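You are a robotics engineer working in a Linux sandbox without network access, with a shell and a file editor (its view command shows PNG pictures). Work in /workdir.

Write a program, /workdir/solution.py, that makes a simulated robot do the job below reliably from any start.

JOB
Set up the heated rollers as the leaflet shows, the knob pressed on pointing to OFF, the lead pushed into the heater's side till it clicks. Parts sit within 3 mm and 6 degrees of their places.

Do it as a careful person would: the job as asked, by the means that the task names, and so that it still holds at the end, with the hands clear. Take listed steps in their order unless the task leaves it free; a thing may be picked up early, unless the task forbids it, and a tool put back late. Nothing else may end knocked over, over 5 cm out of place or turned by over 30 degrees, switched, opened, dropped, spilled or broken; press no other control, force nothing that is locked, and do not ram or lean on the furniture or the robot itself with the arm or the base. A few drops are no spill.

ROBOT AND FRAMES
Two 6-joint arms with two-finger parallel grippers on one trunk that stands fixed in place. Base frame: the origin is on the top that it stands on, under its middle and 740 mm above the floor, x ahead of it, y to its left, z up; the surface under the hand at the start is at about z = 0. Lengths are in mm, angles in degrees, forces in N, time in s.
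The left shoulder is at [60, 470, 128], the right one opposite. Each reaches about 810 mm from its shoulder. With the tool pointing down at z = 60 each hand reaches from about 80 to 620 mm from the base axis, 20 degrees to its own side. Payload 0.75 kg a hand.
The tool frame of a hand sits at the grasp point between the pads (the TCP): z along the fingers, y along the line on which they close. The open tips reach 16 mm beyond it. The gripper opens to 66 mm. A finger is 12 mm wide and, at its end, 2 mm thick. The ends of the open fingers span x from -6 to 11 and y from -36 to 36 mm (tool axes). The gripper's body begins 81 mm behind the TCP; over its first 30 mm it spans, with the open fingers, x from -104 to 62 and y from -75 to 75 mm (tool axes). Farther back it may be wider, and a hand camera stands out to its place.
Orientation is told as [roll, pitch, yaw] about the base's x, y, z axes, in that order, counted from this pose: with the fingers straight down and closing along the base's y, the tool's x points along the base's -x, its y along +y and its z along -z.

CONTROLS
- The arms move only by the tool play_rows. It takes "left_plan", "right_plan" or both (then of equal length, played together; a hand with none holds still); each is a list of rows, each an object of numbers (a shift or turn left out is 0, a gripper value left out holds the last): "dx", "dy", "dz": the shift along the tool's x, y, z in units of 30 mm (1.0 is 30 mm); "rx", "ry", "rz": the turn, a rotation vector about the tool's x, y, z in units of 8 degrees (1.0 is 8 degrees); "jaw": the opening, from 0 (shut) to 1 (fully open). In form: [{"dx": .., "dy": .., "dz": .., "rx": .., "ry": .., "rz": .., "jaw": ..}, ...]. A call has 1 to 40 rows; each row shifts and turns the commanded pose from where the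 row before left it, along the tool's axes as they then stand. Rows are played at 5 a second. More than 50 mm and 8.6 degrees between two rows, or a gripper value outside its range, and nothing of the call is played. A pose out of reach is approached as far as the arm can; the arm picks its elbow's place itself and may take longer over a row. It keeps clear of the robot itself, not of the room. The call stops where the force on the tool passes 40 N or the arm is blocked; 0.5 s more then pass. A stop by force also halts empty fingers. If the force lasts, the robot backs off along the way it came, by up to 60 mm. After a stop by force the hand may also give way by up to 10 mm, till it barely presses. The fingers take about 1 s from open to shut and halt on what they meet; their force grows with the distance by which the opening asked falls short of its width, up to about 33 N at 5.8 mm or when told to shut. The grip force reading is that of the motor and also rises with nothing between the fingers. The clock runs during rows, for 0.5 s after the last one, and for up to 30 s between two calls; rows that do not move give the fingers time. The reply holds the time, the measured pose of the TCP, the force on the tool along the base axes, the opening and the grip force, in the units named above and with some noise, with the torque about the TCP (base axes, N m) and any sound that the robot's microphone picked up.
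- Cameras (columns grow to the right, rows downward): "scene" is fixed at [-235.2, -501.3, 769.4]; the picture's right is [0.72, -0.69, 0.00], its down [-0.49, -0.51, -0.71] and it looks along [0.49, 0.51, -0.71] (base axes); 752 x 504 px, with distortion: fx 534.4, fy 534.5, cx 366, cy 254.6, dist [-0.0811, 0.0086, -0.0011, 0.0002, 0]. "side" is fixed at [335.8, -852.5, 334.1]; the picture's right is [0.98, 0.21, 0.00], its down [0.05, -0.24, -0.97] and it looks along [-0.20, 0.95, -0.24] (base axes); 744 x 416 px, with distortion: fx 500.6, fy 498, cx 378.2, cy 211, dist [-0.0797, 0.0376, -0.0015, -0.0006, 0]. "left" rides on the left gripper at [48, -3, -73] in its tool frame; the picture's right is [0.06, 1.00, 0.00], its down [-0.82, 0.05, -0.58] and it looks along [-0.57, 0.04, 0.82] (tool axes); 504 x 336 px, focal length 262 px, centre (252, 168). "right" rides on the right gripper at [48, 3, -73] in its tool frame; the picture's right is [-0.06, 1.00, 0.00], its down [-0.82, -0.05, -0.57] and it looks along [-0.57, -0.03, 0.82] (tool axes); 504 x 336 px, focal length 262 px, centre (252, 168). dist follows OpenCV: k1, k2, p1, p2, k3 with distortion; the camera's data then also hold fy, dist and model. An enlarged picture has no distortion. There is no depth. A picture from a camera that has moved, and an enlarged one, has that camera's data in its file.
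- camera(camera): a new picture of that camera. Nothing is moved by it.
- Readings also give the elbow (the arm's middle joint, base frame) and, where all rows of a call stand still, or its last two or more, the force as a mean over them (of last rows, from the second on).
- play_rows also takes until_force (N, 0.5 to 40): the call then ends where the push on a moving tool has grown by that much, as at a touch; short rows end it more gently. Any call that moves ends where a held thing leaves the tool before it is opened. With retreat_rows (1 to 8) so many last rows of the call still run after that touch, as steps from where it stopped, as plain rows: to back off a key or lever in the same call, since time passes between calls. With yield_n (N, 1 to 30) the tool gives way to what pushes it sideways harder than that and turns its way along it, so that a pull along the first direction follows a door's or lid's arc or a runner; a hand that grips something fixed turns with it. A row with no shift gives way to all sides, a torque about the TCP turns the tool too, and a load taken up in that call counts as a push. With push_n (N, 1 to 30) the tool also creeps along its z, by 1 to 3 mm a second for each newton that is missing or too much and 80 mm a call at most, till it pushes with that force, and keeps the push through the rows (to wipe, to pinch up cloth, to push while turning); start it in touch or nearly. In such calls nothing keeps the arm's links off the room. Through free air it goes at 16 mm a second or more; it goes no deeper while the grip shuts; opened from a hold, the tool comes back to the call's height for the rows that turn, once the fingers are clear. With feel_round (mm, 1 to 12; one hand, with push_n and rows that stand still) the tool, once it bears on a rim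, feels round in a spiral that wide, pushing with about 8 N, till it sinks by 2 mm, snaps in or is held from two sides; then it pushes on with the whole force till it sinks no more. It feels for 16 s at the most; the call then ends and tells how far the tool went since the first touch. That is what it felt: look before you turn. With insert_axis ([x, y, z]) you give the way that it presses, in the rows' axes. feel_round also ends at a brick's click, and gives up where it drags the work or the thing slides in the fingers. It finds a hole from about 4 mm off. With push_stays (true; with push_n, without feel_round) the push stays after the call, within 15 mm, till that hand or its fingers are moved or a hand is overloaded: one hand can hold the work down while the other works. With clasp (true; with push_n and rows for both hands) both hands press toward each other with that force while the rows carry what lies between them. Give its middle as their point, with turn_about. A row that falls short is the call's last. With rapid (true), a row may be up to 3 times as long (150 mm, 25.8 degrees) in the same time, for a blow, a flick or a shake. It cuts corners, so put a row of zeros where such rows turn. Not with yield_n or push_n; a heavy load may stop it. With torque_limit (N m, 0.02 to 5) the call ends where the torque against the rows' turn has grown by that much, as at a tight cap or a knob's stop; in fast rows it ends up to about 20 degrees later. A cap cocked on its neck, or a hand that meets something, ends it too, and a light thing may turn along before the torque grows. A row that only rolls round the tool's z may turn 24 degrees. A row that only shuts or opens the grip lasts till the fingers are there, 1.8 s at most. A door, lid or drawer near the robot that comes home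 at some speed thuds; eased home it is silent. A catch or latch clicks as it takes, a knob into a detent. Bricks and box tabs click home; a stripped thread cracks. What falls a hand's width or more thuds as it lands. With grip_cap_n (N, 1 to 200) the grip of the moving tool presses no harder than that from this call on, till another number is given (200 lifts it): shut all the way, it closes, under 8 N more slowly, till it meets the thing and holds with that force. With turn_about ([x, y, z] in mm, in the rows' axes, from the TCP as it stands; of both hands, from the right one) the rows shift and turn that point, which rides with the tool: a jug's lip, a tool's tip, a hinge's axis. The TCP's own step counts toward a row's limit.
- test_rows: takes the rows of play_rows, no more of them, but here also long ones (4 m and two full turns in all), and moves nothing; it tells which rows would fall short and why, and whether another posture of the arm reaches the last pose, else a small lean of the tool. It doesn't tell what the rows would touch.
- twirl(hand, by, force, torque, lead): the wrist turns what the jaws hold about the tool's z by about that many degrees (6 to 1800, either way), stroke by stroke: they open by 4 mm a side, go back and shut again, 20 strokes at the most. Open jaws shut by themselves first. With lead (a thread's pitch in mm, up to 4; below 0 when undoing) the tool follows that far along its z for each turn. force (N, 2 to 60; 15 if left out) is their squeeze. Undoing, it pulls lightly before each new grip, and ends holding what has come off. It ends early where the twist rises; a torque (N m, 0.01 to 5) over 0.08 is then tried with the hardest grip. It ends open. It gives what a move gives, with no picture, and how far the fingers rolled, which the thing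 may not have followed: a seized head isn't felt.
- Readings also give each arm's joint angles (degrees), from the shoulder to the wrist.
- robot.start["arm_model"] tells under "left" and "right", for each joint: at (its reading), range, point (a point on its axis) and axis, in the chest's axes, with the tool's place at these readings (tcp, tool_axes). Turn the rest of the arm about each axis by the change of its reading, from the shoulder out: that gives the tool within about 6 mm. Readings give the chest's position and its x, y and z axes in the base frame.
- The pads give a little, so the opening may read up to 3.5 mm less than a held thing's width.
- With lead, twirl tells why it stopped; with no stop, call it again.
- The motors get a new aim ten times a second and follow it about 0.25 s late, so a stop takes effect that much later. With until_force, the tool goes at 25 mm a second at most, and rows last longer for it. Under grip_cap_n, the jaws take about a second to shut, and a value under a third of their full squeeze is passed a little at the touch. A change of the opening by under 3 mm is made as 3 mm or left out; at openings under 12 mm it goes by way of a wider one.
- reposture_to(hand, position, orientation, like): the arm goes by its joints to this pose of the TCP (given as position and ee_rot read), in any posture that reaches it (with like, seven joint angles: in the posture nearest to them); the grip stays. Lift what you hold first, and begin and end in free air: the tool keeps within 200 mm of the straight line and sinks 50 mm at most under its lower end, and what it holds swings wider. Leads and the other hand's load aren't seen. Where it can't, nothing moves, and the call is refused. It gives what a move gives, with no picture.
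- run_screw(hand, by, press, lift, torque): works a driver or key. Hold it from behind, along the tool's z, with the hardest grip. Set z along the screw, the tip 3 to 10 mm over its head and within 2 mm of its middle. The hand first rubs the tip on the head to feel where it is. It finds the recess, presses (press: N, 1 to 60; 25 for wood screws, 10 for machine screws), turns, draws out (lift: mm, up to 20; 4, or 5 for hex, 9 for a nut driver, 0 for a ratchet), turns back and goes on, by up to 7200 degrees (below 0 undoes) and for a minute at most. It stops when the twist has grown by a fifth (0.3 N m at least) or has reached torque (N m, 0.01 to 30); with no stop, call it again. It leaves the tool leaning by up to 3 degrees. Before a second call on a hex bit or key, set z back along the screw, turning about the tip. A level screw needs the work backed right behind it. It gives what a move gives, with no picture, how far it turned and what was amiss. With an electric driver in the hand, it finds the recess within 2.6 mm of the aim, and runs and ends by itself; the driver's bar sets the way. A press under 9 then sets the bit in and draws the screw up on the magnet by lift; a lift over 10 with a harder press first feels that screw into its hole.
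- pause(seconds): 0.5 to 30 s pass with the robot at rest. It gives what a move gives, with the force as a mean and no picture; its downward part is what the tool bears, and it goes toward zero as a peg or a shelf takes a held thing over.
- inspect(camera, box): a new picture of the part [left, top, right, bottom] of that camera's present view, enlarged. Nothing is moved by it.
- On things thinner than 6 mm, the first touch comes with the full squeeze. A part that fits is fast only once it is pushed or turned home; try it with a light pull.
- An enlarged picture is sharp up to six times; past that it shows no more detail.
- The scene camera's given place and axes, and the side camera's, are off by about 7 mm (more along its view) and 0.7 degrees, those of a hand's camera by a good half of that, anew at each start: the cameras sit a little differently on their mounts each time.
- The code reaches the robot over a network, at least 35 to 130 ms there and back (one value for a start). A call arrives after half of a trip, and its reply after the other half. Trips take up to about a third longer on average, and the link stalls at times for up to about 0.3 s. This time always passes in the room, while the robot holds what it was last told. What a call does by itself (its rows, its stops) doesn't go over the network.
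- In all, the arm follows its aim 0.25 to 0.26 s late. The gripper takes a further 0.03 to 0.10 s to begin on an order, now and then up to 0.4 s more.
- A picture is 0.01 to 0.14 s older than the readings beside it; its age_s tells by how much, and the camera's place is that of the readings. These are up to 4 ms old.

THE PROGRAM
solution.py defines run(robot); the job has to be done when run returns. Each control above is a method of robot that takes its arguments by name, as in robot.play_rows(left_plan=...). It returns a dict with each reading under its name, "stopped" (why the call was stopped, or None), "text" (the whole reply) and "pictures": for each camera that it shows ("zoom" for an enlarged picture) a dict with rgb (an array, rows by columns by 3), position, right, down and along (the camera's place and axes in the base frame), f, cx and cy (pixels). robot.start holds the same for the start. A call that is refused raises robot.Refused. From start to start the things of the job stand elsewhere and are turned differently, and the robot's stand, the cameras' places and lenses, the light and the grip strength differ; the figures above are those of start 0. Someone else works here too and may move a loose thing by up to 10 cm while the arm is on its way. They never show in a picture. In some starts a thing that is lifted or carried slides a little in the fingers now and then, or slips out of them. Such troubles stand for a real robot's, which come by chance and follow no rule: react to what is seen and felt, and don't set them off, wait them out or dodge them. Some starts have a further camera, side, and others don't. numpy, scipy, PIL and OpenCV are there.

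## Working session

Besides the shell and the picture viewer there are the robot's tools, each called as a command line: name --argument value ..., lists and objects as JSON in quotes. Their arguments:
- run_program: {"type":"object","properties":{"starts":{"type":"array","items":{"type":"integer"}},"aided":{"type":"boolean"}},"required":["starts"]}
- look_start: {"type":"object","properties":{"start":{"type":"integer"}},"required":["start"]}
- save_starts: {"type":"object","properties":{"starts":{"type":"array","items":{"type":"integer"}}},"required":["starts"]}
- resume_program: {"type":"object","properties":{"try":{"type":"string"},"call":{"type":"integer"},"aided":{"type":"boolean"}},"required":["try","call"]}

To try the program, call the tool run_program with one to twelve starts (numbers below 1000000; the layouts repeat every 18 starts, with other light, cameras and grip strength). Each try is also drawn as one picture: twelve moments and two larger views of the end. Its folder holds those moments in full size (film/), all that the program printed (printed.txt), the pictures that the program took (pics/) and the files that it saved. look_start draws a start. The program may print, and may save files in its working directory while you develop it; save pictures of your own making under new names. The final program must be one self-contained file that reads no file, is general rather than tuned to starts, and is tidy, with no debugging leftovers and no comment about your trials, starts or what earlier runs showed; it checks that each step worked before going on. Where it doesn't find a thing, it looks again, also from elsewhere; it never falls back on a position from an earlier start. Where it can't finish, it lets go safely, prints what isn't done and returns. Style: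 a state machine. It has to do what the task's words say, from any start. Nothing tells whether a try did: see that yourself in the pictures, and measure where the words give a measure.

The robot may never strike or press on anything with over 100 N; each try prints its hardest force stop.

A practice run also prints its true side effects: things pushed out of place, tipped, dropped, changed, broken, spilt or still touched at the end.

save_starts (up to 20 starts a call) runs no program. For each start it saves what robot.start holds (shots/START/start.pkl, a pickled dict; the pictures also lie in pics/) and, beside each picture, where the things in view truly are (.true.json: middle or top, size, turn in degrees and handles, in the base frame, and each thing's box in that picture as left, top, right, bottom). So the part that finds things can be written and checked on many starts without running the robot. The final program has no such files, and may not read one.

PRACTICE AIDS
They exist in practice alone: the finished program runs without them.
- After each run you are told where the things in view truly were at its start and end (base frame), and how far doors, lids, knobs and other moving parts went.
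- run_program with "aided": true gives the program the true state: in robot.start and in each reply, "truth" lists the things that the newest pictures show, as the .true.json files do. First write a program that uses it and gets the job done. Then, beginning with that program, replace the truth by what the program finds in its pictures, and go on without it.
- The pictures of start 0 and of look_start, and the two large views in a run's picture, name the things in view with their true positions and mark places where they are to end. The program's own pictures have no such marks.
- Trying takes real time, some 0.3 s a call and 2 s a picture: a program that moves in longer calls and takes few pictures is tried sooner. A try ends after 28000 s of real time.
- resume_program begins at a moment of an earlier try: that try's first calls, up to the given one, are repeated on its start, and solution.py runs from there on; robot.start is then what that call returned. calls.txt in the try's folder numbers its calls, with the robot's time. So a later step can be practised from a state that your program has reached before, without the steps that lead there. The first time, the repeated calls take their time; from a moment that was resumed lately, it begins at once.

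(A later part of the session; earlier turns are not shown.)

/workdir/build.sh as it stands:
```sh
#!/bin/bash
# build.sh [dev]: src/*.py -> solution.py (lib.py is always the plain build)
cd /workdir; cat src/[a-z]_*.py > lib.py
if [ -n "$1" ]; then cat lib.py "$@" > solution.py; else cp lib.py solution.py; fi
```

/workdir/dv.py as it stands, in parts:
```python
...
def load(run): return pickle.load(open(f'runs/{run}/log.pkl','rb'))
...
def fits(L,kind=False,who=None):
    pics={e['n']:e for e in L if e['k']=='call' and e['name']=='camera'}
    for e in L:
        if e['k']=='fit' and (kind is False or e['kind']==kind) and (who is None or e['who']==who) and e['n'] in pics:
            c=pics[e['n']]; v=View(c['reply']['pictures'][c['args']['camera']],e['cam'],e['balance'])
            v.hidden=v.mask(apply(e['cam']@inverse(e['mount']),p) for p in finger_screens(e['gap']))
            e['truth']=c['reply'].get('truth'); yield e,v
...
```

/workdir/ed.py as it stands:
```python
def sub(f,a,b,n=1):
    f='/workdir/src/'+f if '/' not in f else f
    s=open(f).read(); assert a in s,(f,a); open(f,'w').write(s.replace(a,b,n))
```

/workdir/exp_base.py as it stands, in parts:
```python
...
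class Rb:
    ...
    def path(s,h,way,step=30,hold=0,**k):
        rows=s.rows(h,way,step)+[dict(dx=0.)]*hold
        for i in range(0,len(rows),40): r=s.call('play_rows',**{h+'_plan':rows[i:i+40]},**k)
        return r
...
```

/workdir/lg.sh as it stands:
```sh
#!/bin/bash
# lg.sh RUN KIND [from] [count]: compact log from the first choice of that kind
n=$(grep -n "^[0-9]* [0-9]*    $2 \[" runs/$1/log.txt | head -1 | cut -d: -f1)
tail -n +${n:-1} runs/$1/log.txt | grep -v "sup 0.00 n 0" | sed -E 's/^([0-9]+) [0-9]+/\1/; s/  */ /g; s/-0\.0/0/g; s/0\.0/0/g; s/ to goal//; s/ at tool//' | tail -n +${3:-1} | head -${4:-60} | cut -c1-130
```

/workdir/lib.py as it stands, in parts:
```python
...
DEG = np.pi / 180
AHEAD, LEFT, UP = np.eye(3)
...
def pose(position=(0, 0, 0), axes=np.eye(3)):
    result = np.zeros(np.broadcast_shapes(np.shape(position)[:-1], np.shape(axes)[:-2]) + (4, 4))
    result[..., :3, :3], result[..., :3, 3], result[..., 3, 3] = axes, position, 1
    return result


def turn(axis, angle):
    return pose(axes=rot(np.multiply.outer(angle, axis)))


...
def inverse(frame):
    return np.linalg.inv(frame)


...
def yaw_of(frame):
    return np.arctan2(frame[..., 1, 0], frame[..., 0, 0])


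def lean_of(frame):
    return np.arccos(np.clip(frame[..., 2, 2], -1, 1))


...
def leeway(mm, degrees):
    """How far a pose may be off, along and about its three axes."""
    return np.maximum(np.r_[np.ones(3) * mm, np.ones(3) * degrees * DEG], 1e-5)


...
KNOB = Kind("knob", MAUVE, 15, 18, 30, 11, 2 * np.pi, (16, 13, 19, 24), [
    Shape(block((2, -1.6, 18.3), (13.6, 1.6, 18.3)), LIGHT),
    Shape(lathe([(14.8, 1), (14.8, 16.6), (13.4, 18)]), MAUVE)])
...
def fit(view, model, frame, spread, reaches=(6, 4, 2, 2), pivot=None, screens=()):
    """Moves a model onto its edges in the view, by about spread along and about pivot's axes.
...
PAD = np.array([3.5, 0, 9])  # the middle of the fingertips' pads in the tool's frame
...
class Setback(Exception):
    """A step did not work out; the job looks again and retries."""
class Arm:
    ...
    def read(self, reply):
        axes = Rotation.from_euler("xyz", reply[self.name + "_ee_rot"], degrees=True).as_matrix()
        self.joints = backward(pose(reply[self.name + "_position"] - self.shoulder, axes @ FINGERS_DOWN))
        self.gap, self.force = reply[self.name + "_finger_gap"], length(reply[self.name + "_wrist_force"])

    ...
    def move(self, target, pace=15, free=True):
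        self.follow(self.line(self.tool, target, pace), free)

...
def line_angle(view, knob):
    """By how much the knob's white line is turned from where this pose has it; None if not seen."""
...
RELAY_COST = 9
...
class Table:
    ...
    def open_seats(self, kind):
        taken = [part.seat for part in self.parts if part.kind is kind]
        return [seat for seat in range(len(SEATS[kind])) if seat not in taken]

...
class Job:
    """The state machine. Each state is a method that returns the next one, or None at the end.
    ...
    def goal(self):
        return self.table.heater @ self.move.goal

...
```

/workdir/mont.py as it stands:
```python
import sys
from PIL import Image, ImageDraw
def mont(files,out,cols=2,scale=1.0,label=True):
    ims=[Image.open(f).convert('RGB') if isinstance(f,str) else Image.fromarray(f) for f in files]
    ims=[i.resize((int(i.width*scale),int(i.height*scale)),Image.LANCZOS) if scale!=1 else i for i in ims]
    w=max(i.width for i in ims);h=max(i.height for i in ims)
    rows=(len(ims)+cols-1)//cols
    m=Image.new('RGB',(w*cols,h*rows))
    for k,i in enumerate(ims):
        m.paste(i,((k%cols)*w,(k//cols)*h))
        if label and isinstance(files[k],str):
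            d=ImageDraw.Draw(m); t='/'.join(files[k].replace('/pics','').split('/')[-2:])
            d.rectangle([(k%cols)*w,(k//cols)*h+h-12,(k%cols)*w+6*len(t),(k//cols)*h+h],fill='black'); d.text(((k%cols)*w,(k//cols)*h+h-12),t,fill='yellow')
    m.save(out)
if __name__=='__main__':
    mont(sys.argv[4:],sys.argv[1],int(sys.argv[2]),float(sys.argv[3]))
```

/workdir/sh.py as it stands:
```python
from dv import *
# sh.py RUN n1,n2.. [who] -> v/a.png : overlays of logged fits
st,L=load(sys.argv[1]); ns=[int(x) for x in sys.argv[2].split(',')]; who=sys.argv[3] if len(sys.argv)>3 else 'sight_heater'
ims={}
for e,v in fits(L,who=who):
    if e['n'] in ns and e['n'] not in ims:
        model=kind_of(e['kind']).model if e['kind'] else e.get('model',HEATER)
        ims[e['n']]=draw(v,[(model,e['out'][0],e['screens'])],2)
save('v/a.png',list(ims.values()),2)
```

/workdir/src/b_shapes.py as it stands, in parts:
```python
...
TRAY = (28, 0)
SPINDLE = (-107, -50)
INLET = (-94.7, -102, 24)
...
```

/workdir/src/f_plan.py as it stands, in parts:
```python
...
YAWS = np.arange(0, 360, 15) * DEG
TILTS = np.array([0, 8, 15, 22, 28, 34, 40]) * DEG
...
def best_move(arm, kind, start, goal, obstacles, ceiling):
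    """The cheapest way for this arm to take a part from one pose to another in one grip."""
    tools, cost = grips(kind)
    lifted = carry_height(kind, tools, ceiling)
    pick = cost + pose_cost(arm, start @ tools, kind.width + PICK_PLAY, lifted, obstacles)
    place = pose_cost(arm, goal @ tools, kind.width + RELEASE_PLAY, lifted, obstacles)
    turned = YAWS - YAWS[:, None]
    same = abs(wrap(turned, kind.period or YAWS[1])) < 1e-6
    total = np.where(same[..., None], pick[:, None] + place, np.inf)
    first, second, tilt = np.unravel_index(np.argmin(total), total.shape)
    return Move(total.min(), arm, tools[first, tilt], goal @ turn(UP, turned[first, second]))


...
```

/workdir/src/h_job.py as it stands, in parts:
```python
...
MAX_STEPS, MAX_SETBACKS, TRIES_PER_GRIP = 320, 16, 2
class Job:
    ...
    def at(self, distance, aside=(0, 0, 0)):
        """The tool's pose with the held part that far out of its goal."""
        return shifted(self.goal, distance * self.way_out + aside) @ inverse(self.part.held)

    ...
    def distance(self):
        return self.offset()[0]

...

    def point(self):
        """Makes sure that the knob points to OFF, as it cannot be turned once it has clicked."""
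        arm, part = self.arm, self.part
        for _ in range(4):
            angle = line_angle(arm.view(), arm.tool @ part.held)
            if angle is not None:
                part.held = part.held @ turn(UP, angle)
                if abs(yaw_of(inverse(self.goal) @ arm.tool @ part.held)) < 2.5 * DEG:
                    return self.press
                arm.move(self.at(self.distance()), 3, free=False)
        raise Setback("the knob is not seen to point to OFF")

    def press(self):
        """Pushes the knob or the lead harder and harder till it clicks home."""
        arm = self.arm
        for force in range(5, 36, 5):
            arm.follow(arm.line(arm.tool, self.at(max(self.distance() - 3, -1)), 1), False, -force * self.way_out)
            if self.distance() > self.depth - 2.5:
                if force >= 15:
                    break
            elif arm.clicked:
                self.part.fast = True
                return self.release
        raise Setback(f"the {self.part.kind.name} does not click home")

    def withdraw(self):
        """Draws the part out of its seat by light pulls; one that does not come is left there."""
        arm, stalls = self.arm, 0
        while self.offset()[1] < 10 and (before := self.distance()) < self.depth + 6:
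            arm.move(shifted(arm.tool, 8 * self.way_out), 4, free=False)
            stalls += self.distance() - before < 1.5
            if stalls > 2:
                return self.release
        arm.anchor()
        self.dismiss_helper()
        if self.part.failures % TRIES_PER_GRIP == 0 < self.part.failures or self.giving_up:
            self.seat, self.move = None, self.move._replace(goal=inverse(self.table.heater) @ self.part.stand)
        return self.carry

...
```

View /workdir/v/a.png

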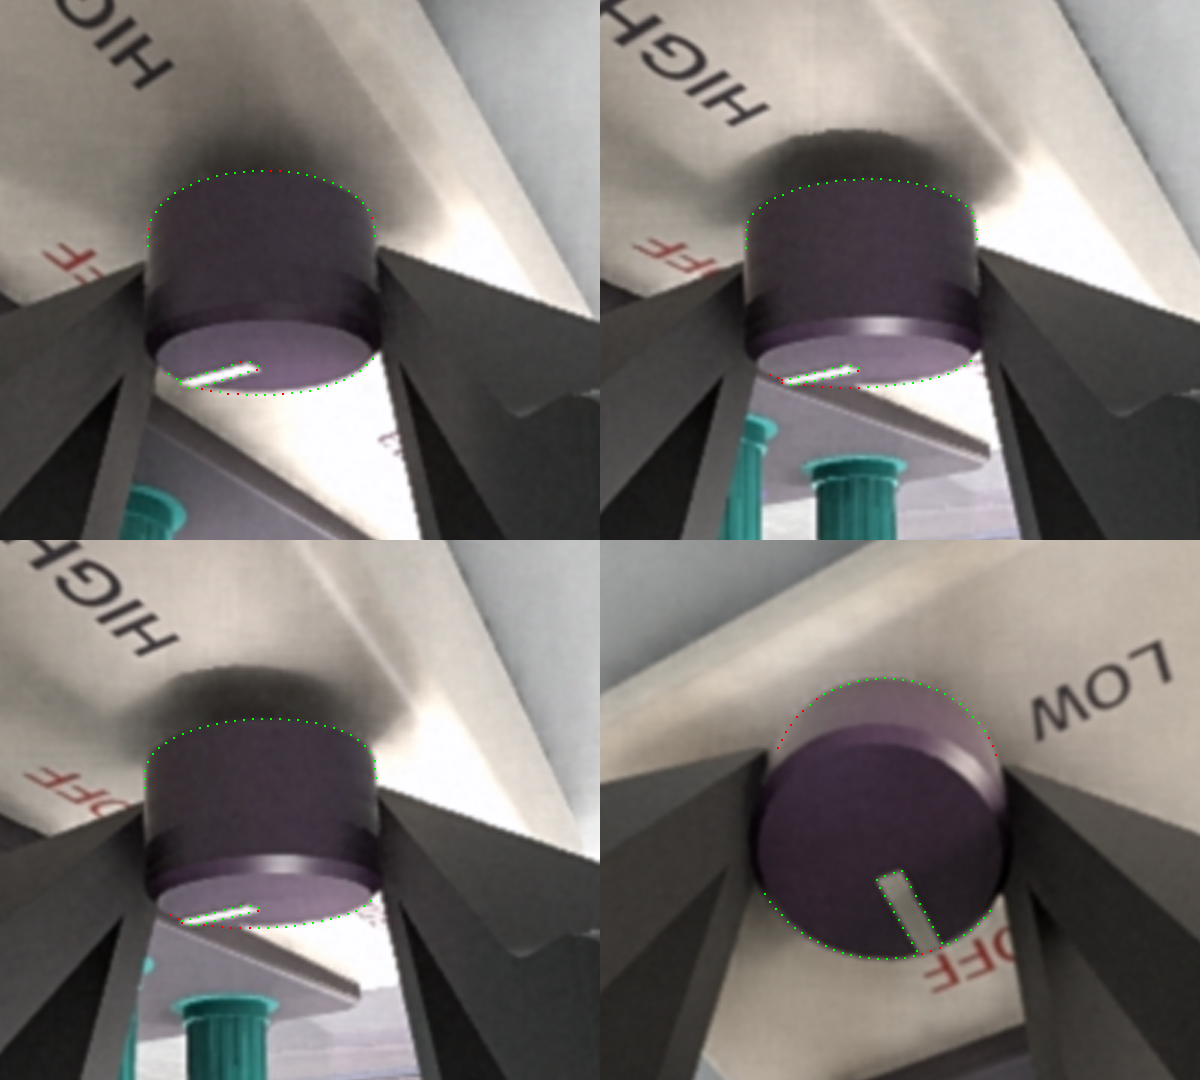

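```bash
cd /workdir && cat > kn8.py <<'E'
from dv import *
import glob,os
R=[]
for run in sorted(glob.glob('runs/0[12][45780]_start*')):
    run=os.path.basename(run)
    if run[:3]=='010': continue
    st,L=load(run)
    for e,v in fits(L,'knob','fit_held'):
        f=e['out'][0]; c=fit(v,KNOB.model,f,leeway(.5,3),(6,4,2,2),e['tool']@pose(PAD))
        R.append((round(lean_of(inverse(f)@c.frame)/DEG,1),run,e['n'],round(c.support,2),round(180-lean_of(inverse(f)@e['tool'])/DEG)))
R.sort(reverse=True); print(len(R),np.percentile([r[0] for r in R],(50,90,97)))
for r in R[:8]: print(*r)
print([float(r[0]) for r in R if r[4]>12])
E
OMP_NUM_THREADS=1 python kn8.py
```

```text
166 [0.8  1.7  2.14]
14.8 020_start55 338 0.88 22
4.3 018_start46 322 0.78 0
4.1 018_start46 319 0.81 0
3.2 020_start56 338 0.36 0
3.0 014_start6 337 1.0 8
2.1 015_start22 328 0.86 0
2.0 020_start62 317 0.76 0
1.9 018_start48 373 0.84 0
[14.8, 1.7, 1.2, 1.1, 1.1, 0.9, 0.9, 0.8, 0.8, 0.7, 0.7, 0.7, 0.6, 0.6, 0.5, 0.5, 0.5, 0.3, 0.2]
```

```bash
cd /workdir && python - <<'E'
from ed import sub
import re
s=open('src/h_job.py').read()
a=s.index('    def point(self):'); b=s.index('    def press(self):')
s=s[:a]+'''    def point(self):
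        """Makes sure that the knob is level and points to OFF, as it is fixed once it has clicked."""
        arm, part = self.arm, self.part
        for _ in range(4):
            view, expected = arm.view(), arm.tool @ part.held
            knob = fit(view, KNOB.model, expected, leeway(0.5, 3), (6, 4, 2, 2), arm.tool @ pose(PAD)).frame
            angle = line_angle(view, knob)
            if angle is None or lean_of(knob) > 4 * DEG:
                break
            part.held = part.held @ turn(UP, yaw_of(inverse(expected) @ knob) + angle)
            if abs(yaw_of(inverse(self.goal) @ arm.tool @ part.held)) < 2 * DEG:
                return self.press
            arm.move(self.at(self.distance()), 3, free=False)
        raise Setback("the knob is not seen level and pointing to OFF")

'''+s[b:]
open('src/h_job.py','w').write(s)
sub('h_job.py','''        if self.part.failures % TRIES_PER_GRIP == 0 < self.part.failures or self.giving_up:
''','''        tries = 1 if self.part.kind is KNOB else TRIES_PER_GRIP
        if self.part.failures % tries == 0 < self.part.failures or self.giving_up:
''')
sub('b_shapes.py','SPINDLE = (-107, -50)','SPINDLE = (-107.3, -50)')
E
./lg.sh 020_start56 knob 0 30; python sh.py 020_start56 336,338,341 fit_held
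```

```text
323 knob [-182.9 117.4 0] seat 0 left cost 0.6 tilt 0 q [-66.0 30.7 77.0 -2.6 74.0 -8.3]
323 APPROACH
327 sight_heater sup 1.00 n 50 [1.2 0.1 -1.0 0 0 0]
327 sight_parts knob sup 0.88 seen 1.00 [-0.1 1.0 0 0 0 2.3] T-me [0 -0.3 0] tilt 0 yaw -1
327 LINE -1.0 T-me [0 -0.3 0] tilt 0 yaw -0
329 sight_parts knob sup 0.84 seen 1.00 [0.5 0.6 -0.1 0 -0.1 -1.2] T-me [-0.5 -0.9 0.1] tilt 0 yaw 1
329 LINE 1.1 T-me [-0.5 -0.9 0] tilt 0 yaw 0
329 GRIP
334 gap 28.5 25.9
335 mv [-76.1 169.4 -33.0] lag [-0.7 0.1 -1.1]
336 fit_held knob sup 0.78 seen 0.70 [-0.4 -1.1 0.7 0 0 -0.1] T-me [-0.6 -0.2 1.3] tilt 0 yaw -0
336 LINE -0.2 T-me [-0.6 -0.2 1.3] tilt 0 yaw 0
336 CARRY
337 mv [11.4 -17.1 80.8] lag [1.3 0.2 -2.2]
338 fit_held knob sup 01 seen 0.71 [0 0 0 0 0 0] T-me [0.6 0.1 -5.8] tilt 1 yaw -1
338 SLID sup 0.85 [0 0.2 -6.9 1.6 0.1 -0.6] T-me [0.7 0.2 1.0] tilt 1 yaw -0
338 LINE -0.5 T-me [0.7 0.2 1.0] tilt 1 yaw 0
338 sight_heater sup 1.00 n 140 [0 -0.2 -1.1 0.1 -0.2 0]
339 mv [0.2 -0.1 75.2] lag [0.2 -0.1 -0.9]
339 HOVER
340 mv [-0.2 -0.6 27.0] lag [-0.2 -0.6 1.0]
341 fit_held knob sup 0.82 seen 0.77 [0 0 -0.1 0 0 0] T-me [0.1 -0.4 0.1] tilt 1 yaw -0
341 LINE -0.3 T-me [0.1 -0.4 0.1] tilt 1 yaw 0
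341 sight_heater sup 0.97 n 111 [1.0 0.6 -0.6 -0.2 0.2 -0.1]
341 ALIGN
342 mv [-1.2 -0.1 16.6] lag [-1.2 -0.1 -0.4]
343 mv [0.1 0.6 13.2] lag [0.1 0.6 -0.3]
343 ENTER
344 push [0.2 -0.3 8.1] lag [0.2 -0.3 2.6] rot [0 -0.3 -0.1] F [0.3 -0.3 7.7] 
345 push [0.1 -0.1 7.0] lag [0.1 -0.1 3.5] rot [0.1 -0.2 -0.1] F [-0.3 0.8 9.5] 
```

View /workdir/v/a.png

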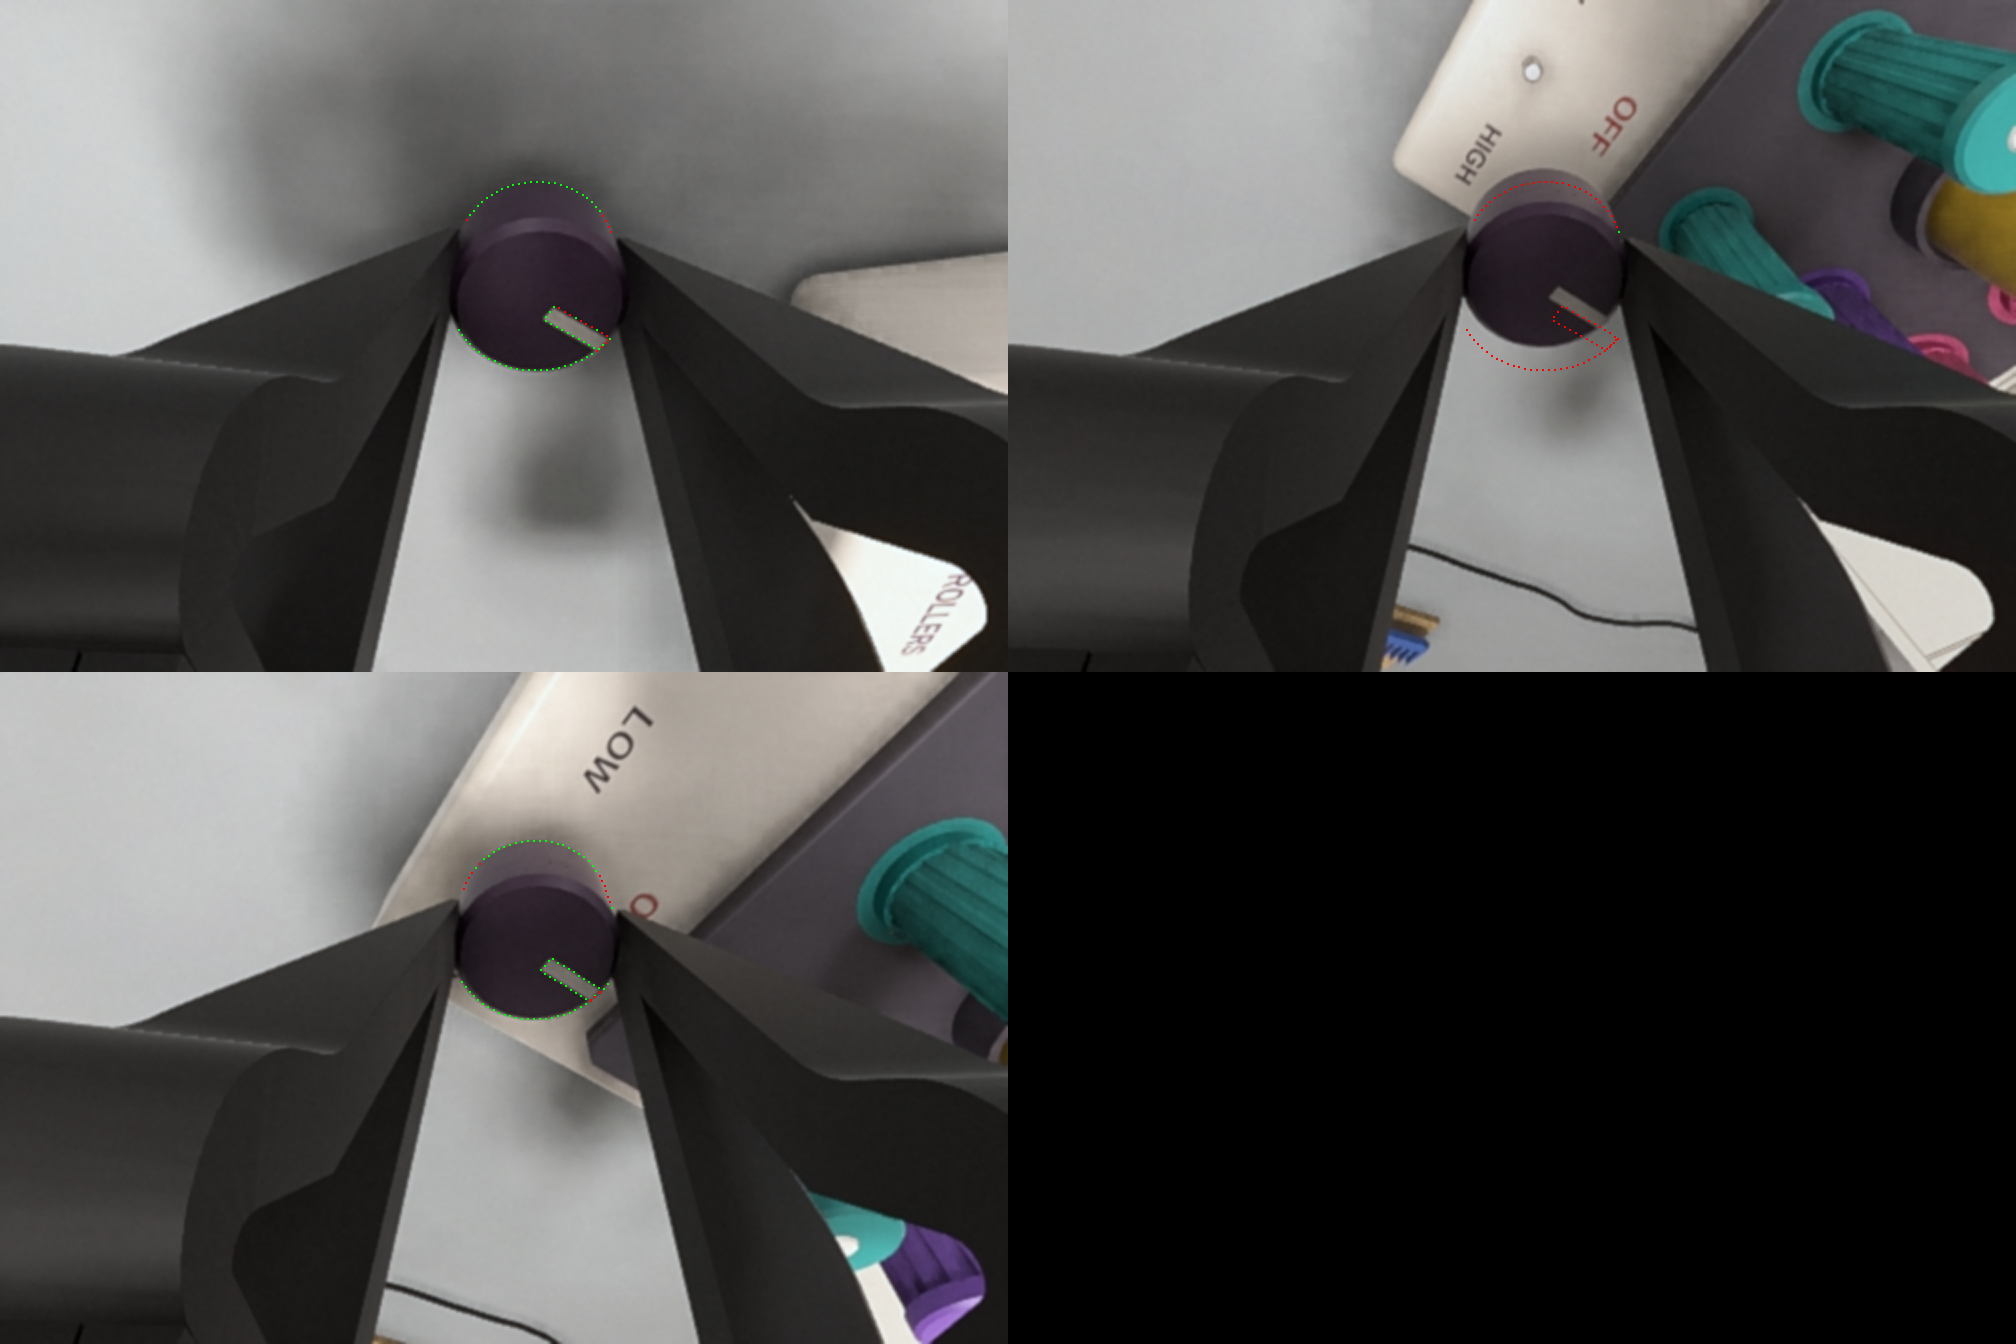

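```bash
cd /workdir && cat > inj1.py <<'E'

_pt=Job.point
def _pt2(s):
    if s.part.failures==0: raise Setback('injected')
    return _pt(s)
Job.point=_pt2
_ch=Job.choose
def _ch2(s):
    if not s.table.open_seats(KNOB): return s.finish
    return _ch(s)
Job.choose=_ch2
E
python res.py 020_start55:301 inj1.py; grep -n "CHOOSE" runs/020_start57/log.txt | head -5
```

```text
42:44 96 CHOOSE
84:72 150 CHOOSE
122:99 185 CHOOSE
159:126 220 CHOOSE
203:159 264 CHOOSE
```

resume_program --try "020_start55" --call 301 --aided true

```text
start 55: the program ran to its end; ended at 545 s after 73 calls; force stops 0; side effects: none; picture: runs/021_start55/film.png
truly, at the start (base frame, mm): large heated roller middle [131.0, -71.0, 31.0], turned -153.0 degrees; large heated roller middle [261.0, -243.0, 31.0], turned 100.0 degrees; large heated roller middle [142.0, -181.0, 31.0], turned 0.0 degrees; medium heated roller middle [389.0, -230.0, 31.0], turned 91.0 degrees; medium heated roller middle [80.0, -246.0, 31.0], turned 74.0 degrees; small heated roller middle [334.0, -170.0, 31.0], turned -86.0 degrees; small heated roller middle [343.0, -329.0, 31.0], turned 71.0 degrees; small heated roller middle [353.0, -128.0, 31.0], turned 90.0 degrees; pin cup middle [435.0, -132.0, 25.0], turned -63.0 degrees; clear cover middle [284.0, 333.0, 53.0], turned 168.0 degrees; heat knob middle [91.0, -6.0, 9.0], turned -14.0 degrees; lead connector middle [51.0, -146.0, 8.0], turned 1.0 degrees; roller heater middle [303.0, 20.0, 46.0], turned -90.0 degrees; mains plug middle [475.0, -294.0, 21.0], turned -89.0 degrees; roller leaflet middle [582.0, 40.0, 133.0], turned -90.0 degrees; wide-tooth comb middle [284.0, -442.0, 19.0], turned -90.0 degrees
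truly, at the end (base frame, mm): large heated roller middle [389.0, 78.0, 83.0], turned -137.0 degrees; large heated roller middle [389.0, 21.0, 83.0], turned 101.0 degrees; large heated roller middle [389.0, -38.0, 83.0], turned -18.0 degrees; medium heated roller middle [331.0, 78.0, 83.0], turned 118.0 degrees; medium heated roller middle [331.0, -38.0, 83.0], turned -9.0 degrees; small heated roller middle [273.0, 79.0, 83.0], turned -72.0 degrees; small heated roller middle [273.0, 21.0, 83.0], turned 114.0 degrees; small heated roller middle [273.0, -38.0, 83.0], turned 122.0 degrees; pin cup middle [331.0, 20.0, 77.0], turned -30.0 degrees; clear cover middle [284.0, 333.0, 53.0], turned 168.0 degrees; heat knob middle [196.0, -30.0, 53.0], turned -87.0 degrees; lead connector middle [51.0, -146.0, 8.0], turned 1.0 degrees; wide-tooth comb middle [284.0, -442.0, 19.0], turned -90.0 degrees; coconut oil bottle middle [328.0, -580.0, 54.0], turned -90.0 degrees; wooden rest middle [283.0, -465.0, 8.0], turned -90.0 degrees; heater lead middle [210.0, -314.0, 3.0]
Setback: injected
Not done: cover, lead
```

```bash
cd /workdir && grep -v "sight_heater\|   mv" runs/021_start55/log.txt | sed 's/  */ /g' | cut -c1-150
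```

```text
302 448 CHOOSE
302 448 knob [-212.1 -27.5 0.0] seat 0 right cost 4.4 tilt 22 q [75.0 13.9 107.0 -8.0 38.1 26.4]
302 448 APPROACH
305 452 sight_parts knob sup 0.97 seen 1.00 [0.8 1.1 0.0 0.0 -0.0 1.9] T-me [-0.8 0.5 -0.0] tilt 0 yaw 0
305 452 LINE -0.6 T-me [-0.8 0.5 0.0] tilt 0 yaw 1
307 454 sight_parts knob sup 0.88 seen 1.00 [0.4 -0.2 0.0 0.0 -0.0 1.6] T-me [-1.1 0.7 -0.0] tilt 0 yaw -1
307 454 LINE -1.1 T-me [-1.1 0.7 0.0] tilt 0 yaw 0
307 454 GRIP
312 460 gap 28.6 28.0
314 462 fit_held knob sup 0.83 seen 0.73 [0.3 -0.5 -0.4 0.0 -0.0 0.0] T-me [-0.2 1.2 0.5] tilt 0 yaw 0
314 462 LINE 0.4 T-me [-0.2 1.2 0.5] tilt 0 yaw -0
314 462 CARRY
316 467 fit_held knob sup 0.77 seen 0.73 [-0.1 -0.1 0.1 -0.0 -0.0 0.0] T-me [0.9 1.3 0.5] tilt 1 yaw -0
316 467 LINE -1.1 T-me [0.9 1.3 0.5] tilt 1 yaw 1
317 469 HOVER
319 471 fit_held knob sup 0.94 seen 0.73 [-0.0 -0.1 0.0 -0.0 -0.0 0.0] T-me [0.7 1.0 0.3] tilt 0 yaw 1
319 471 LINE 0.1 T-me [0.7 1.0 0.3] tilt 0 yaw 1
319 471 ALIGN
322 474 ENTER
323 476 push to goal [0.6 0.5 8.8] lag [0.6 0.5 3.3] rot [0.4 -0.2 -0.1] F [-0.7 -1.7 9.9] 
324 477 push to goal [0.7 0.8 8.5] lag [0.7 0.8 4.3] rot [0.5 -0.3 -0.1] F [-2.0 -5.2 8.9] 
325 478 push to goal [-0.3 -0.5 5.5] lag [1.1 0.9 1.7] rot [0.1 -0.3 0.2] F [1.0 1.0 2.1] 
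325 478 RECOVER
326 479 push to goal [-0.3 -0.7 5.3] lag [0.0 -0.1 -0.2] rot [-0.1 -0.1 -0.0] F [0.3 -1.7 0.1] 
326 479 WITHDRAW
327 481 push to goal [-0.4 -0.4 13.2] lag [-0.1 0.3 -0.1] rot [-0.1 0.0 0.1] F [0.5 0.6 -5.1] 
328 482 push to goal [-0.7 -0.9 20.9] lag [-0.4 -0.5 -0.3] rot [0.1 -0.1 -0.1] F [0.6 0.2 -3.3] 
329 483 CARRY
330 488 SET_DOWN
332 490 fit_held knob sup 0.83 seen 0.73 [0.0 -0.1 -0.1 -0.0 -0.0 0.0] T-me [0.1 0.1 0.0] tilt 2 yaw 1
332 490 LINE -0.0 T-me [0.1 0.1 0.0] tilt 2 yaw 1
334 493 push to goal [0.5 0.7 -0.2] lag [0.5 0.7 1.3] rot [0.3 -0.0 0.2] F [0.1 1.3 4.0] 
334 493 RELEASE
335 494 push to goal [0.4 0.8 -0.2] lag [-0.0 0.0 -0.0] rot [0.1 0.1 -0.1] F [0.1 -1.3 6.0] 
338 498 CHECK
339 498 RESULT knob None T-me [-0.1 1.7 0.0] tilt 0 yaw 1
339 498 CHOOSE
339 498 knob [-210.9 -26.7 0.0] seat 0 right cost 4.4 tilt 22 q [75.0 13.8 107.1 -8.0 38.0 26.4]
339 498 APPROACH
342 501 sight_parts knob sup 0.98 seen 1.00 [0.2 1.4 0.0 0.0 -0.0 1.6] T-me [-0.4 0.4 -0.0] tilt 0 yaw -0
342 501 LINE -1.5 T-me [-0.4 0.4 0.0] tilt 0 yaw 1
344 504 sight_parts knob sup 0.91 seen 1.00 [0.3 -0.8 0.1 0.0 -0.0 1.9] T-me [-0.6 1.1 -0.1] tilt 0 yaw -1
344 504 LINE -1.4 T-me [-0.6 1.1 0.0] tilt 0 yaw 1
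344 504 GRIP
349 509 gap 28.6 28.3
351 511 fit_held knob sup 0.90 seen 0.73 [0.4 -0.7 -0.7 0.0 -0.0 0.0] T-me [-0.1 0.3 0.4] tilt 0 yaw 0
351 511 LINE 0.3 T-me [-0.1 0.3 0.4] tilt 0 yaw 0
351 511 CARRY
353 516 fit_held knob sup 0.81 seen 0.73 [-0.1 -0.1 0.1 -0.0 -0.0 0.0] T-me [0.4 0.7 -0.2] tilt 0 yaw -0
353 516 LINE -0.5 T-me [0.4 0.7 -0.2] tilt 0 yaw 0
354 518 HOVER
356 520 fit_held knob sup 0.94 seen 0.73 [0.1 -0.2 -0.0 -0.0 -0.1 0.0] T-me [0.8 0.8 -0.2] tilt 0 yaw 1
356 520 LINE 0.2 T-me [0.8 0.8 -0.2] tilt 0 yaw 1
356 520 ALIGN
358 522 ENTER
359 524 push to goal [-0.2 0.7 8.6] lag [-0.2 0.7 3.1] rot [0.3 0.1 -0.0] F [-1.9 -2.7 10.7] 
360 525 push to goal [0.2 1.2 8.2] lag [0.2 1.2 4.2] rot [0.5 -0.1 -0.0] F [-0.6 -1.9 11.5] 
361 527 push to goal [0.3 1.2 8.1] lag [1.7 2.6 4.7] rot [0.9 -0.4 -0.0] F [1.2 2.5 12.4] 
362 528 push to goal [-0.1 -0.3 5.3] lag [-1.6 1.3 2.0] rot [0.5 -0.1 0.3] F [1.4 3.7 2.0] 
362 528 POINT
363 528 point knob sup 0.90 seen 0.73 [-0.1 -0.6 -0.0 -2.8 -0.2 0.8] T-me [0.5 0.6 -0.3] tilt 3 yaw -0
363 528 LINE -3.2 T-me [0.5 0.6 -0.3] tilt 3 yaw 3
364 530 push to goal [-0.0 -0.3 5.1] lag [-0.0 -0.3 -0.2] rot [0.1 0.1 -0.4] F [-1.5 -1.0 1.0] 
365 530 point knob sup 0.92 seen 0.73 [-0.1 -0.7 0.1 -3.4 -0.4 1.8] T-me [0.5 0.5 -0.2] tilt 4 yaw 1
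365 530 LINE -2.4 T-me [0.5 0.5 -0.2] tilt 4 yaw 3
365 530 PRESS
366 531 push to goal [0.2 -0.2 1.5] lag [0.2 -0.2 -0.6] rot [0.0 -0.1 -0.2] F [-0.4 0.2 8.1] [-0.0 -0.0 -5.0]
367 533 push to goal [0.1 -0.1 0.7] lag [0.1 -0.1 1.7] rot [0.1 -0.3 0.1] F [-2.0 -4.2 14.7] [-0.0 -0.0 -10.0]
368 534 HEARD ['heard: snap'] None
368 534 push to goal [0.2 -0.2 0.2] lag [0.2 -0.2 1.2] rot [-0.1 -0.1 0.2] F [-3.8 -11.4 15.5] [-0.0 -0.0 -15.0]
368 534 RELEASE
369 535 push to goal [0.2 -0.2 0.2] lag [0.0 -0.0 0.0] rot [-0.0 -0.1 0.1] F [-2.8 -6.3 2.2] 
372 539 CHECK
373 539 RESULT knob 0 T-me [0.3 0.0 0.0] tilt 0 yaw 3
373 539 FINISH
```

```bash
cd /workdir && python - <<'E'
from ed import sub
sub('f_plan.py','''    turned = YAWS - YAWS[:, None]
''','''    if kind is KNOB and goal[2, 3] > 1:
        place += (TILTS / (10 * DEG)) ** 4  # in leaning fingers it tips on the spindle
    turned = YAWS - YAWS[:, None]
''')
E
./build.sh; sed -n 1,200p fake.py | grep -n "argv\|print" ; (OMP_NUM_THREADS=1 timeout 500 python fake.py 1 2>&1 | tail -3) & (OMP_NUM_THREADS=1 timeout 500 python fake.py 0 jam:knob:1 2>&1 | tail -3); wait
sed -i '/^_pt=Job.point/,/^Job.point=_pt2/d' inj1.py; cat inj1.py
```

```text
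114:    lay=int(sys.argv[1]); sim=Sim(lay%18,sys.argv[2:],lay); d=f'/workdir/runs/fake{lay}'; os.makedirs(d,exist_ok=True); src=''.join(open(f).read() for f in('lib.py','dev.py','dev2.py')).replace('> 1300','> 4000'); os.chdir(d)
117:    print('layout',lay,'seated',sum(p.seat is not None for p in sim.parts),'calls',sim.n,'steps',sol._J[0].steps,'t %.0f'%sim.t,'clear',sim.minclear,'left',sim.ev,'cpu %.0f'%(time.time()-t0))
Setback: the knob does not enter its place
All parts are in their places.
layout 0 seated 12 calls 435 steps 139 t 588 clear (4.97689801520503, 'table', 404) left [] cpu 65
All parts are in their places.
layout 1 seated 12 calls 412 steps 133 t 553 clear (5.190265947731042, 'table', 308) left [] cpu 68

_ch=Job.choose
def _ch2(s):
    if not s.table.open_seats(KNOB): return s.finish
    return _ch(s)
Job.choose=_ch2
```

```bash
cd /workdir && grep " knob \[.*seat" runs/fake1/log.txt | tail -2; grep " knob \[.*seat" runs/fake0/log.txt | tail -2; python res.py 020_start55:301 inj1.py
```

```text
290 384    knob [-211.9 -25.8 0.0] seat None right cost 14.1 tilt 22 q [67.7 5.4 130.3 31.5 34.5 -76.9]
312 410    knob [-167.9 -150.1 0.0] seat 0 right cost 0.5 tilt 0 q [72.7 25.8 85.4 0.0 68.9 12.7]
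289 373    knob [-218.9 209.2 0.0] seat 0 left cost 5.6 tilt 8 q [-72.5 46.7 48.7 3.7 77.5 -28.1]
338 451    knob [-218.9 209.4 0.0] seat 0 left cost 5.6 tilt 8 q [-72.5 46.6 48.8 3.7 77.5 -28.1]
```

resume_program --try "020_start55" --call 301 --aided true

```text
start 55: the program ran to its end; ended at 492 s after 33 calls; force stops 0; side effects: none; picture: runs/022_start55/film.png
truly, at the start (base frame, mm): large heated roller middle [131.0, -71.0, 31.0], turned -153.0 degrees; large heated roller middle [261.0, -243.0, 31.0], turned 100.0 degrees; large heated roller middle [142.0, -181.0, 31.0], turned 0.0 degrees; medium heated roller middle [389.0, -230.0, 31.0], turned 91.0 degrees; medium heated roller middle [80.0, -246.0, 31.0], turned 74.0 degrees; small heated roller middle [334.0, -170.0, 31.0], turned -86.0 degrees; small heated roller middle [343.0, -329.0, 31.0], turned 71.0 degrees; small heated roller middle [353.0, -128.0, 31.0], turned 90.0 degrees; pin cup middle [435.0, -132.0, 25.0], turned -63.0 degrees; clear cover middle [284.0, 333.0, 53.0], turned 168.0 degrees; heat knob middle [91.0, -6.0, 9.0], turned -14.0 degrees; lead connector middle [51.0, -146.0, 8.0], turned 1.0 degrees; roller heater middle [303.0, 20.0, 46.0], turned -90.0 degrees; mains plug middle [475.0, -294.0, 21.0], turned -89.0 degrees; roller leaflet middle [582.0, 40.0, 133.0], turned -90.0 degrees; wide-tooth comb middle [284.0, -442.0, 19.0], turned -90.0 degrees
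truly, at the end (base frame, mm): large heated roller middle [389.0, 78.0, 83.0], turned -137.0 degrees; large heated roller middle [389.0, 21.0, 83.0], turned 101.0 degrees; large heated roller middle [389.0, -38.0, 83.0], turned -18.0 degrees; medium heated roller middle [331.0, 78.0, 83.0], turned 118.0 degrees; medium heated roller middle [331.0, -38.0, 83.0], turned -9.0 degrees; small heated roller middle [273.0, 79.0, 83.0], turned -72.0 degrees; small heated roller middle [273.0, 21.0, 83.0], turned 114.0 degrees; small heated roller middle [273.0, -38.0, 83.0], turned 122.0 degrees; pin cup middle [331.0, 20.0, 77.0], turned -30.0 degrees; clear cover middle [284.0, 333.0, 53.0], turned 168.0 degrees; heat knob middle [196.0, -30.0, 53.0], turned -89.0 degrees; lead connector middle [51.0, -146.0, 8.0], turned 1.0 degrees; wide-tooth comb middle [284.0, -442.0, 19.0], turned -90.0 degrees; coconut oil bottle middle [328.0, -580.0, 54.0], turned -90.0 degrees; wooden rest middle [283.0, -465.0, 8.0], turned -90.0 degrees; heater lead middle [210.0, -314.0, 3.0]
Not done: cover, lead
```

```bash
cd /workdir && grep -v "sight_heater\|   mv\|sight_parts" runs/022_start55/log.txt | sed 's/  */ /g' | cut -c1-150 | grep "seat\|push\|point\|RESULT\|SETB\|HEARD"
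```

```text
302 448 knob [-212.1 -27.5 0.0] seat 0 right cost 24.4 tilt 15 q [74.1 17.0 100.5 -3.6 47.9 22.0]
322 475 push to goal [-0.1 -0.2 7.2] lag [-0.1 -0.2 1.7] rot [-0.2 0.2 -0.1] F [-1.0 0.1 7.5] 
323 476 push to goal [0.0 -0.1 2.9] lag [0.0 -0.1 0.3] rot [-0.2 0.2 0.0] F [0.5 -0.4 3.4] 
324 476 point knob sup 0.88 seen 0.72 [0.1 -0.4 0.2 -0.7 -1.3 0.7] T-me [0.4 0.3 -0.1] tilt 0 yaw -1
325 478 push to goal [-0.2 -0.2 0.9] lag [-0.2 -0.2 1.0] rot [-0.2 -0.0 -0.2] F [-0.5 0.6 10.2] [-0.0 -0.0 -5.0]
326 479 push to goal [-0.3 -0.2 0.8] lag [-0.3 -0.2 1.8] rot [0.1 0.0 -0.1] F [-0.8 -1.7 15.8] [-0.0 -0.0 -10.0]
327 480 push to goal [-0.2 -0.1 0.7] lag [-0.2 -0.1 1.7] rot [0.1 -0.2 0.2] F [-0.8 -0.9 17.9] [-0.0 -0.0 -15.0]
328 482 HEARD ['heard: snap'] None
328 482 push to goal [-0.1 -0.4 -0.1] lag [-0.1 -0.4 0.9] rot [-0.2 -0.0 0.0] F [-2.8 -9.0 16.4] [-0.0 -0.0 -20.0]
329 482 push to goal [0.0 -0.5 -0.1] lag [0.1 -0.0 -0.0] rot [-0.1 0.1 0.1] F [-2.0 -5.6 0.0] 
333 487 RESULT knob 0 T-me [0.3 0.0 0.0] tilt 0 yaw 1
```

```bash
cd /workdir && python - <<'E'
from ed import sub
sub('f_plan.py','''place += (TILTS / (10 * DEG)) ** 4  # in''','''place += np.minimum((TILTS / (10 * DEG)) ** 4, RELAY_COST + 4)  # in''')
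E
./build.sh; cp -r src old/src_023; python -m pyflakes solution.py 2>&1 | head; awk 'length>120' solution.py | wc -l; wc -l solution.py; grep -n "open(\|pickle\|truth" solution.py; OMP_NUM_THREADS=1 timeout 500 python fake.py 1 2>&1 | tail -2; grep " knob \[.*seat" runs/fake1/log.txt | tail -2; cmp solution.py lib.py && echo plain
```

```text
python3.13: No module named pyflakes
1
1491 solution.py
All parts are in their places.
layout 1 seated 12 calls 412 steps 133 t 553 clear (5.190265947731042, 'table', 308) left [] cpu 69
290 384    knob [-211.9 -25.8 0.0] seat None right cost 14.1 tilt 22 q [67.7 5.4 130.3 31.5 34.5 -76.9]
312 410    knob [-167.9 -150.1 0.0] seat 0 right cost 0.5 tilt 0 q [72.7 25.8 85.4 0.0 68.9 12.7]
plain
```

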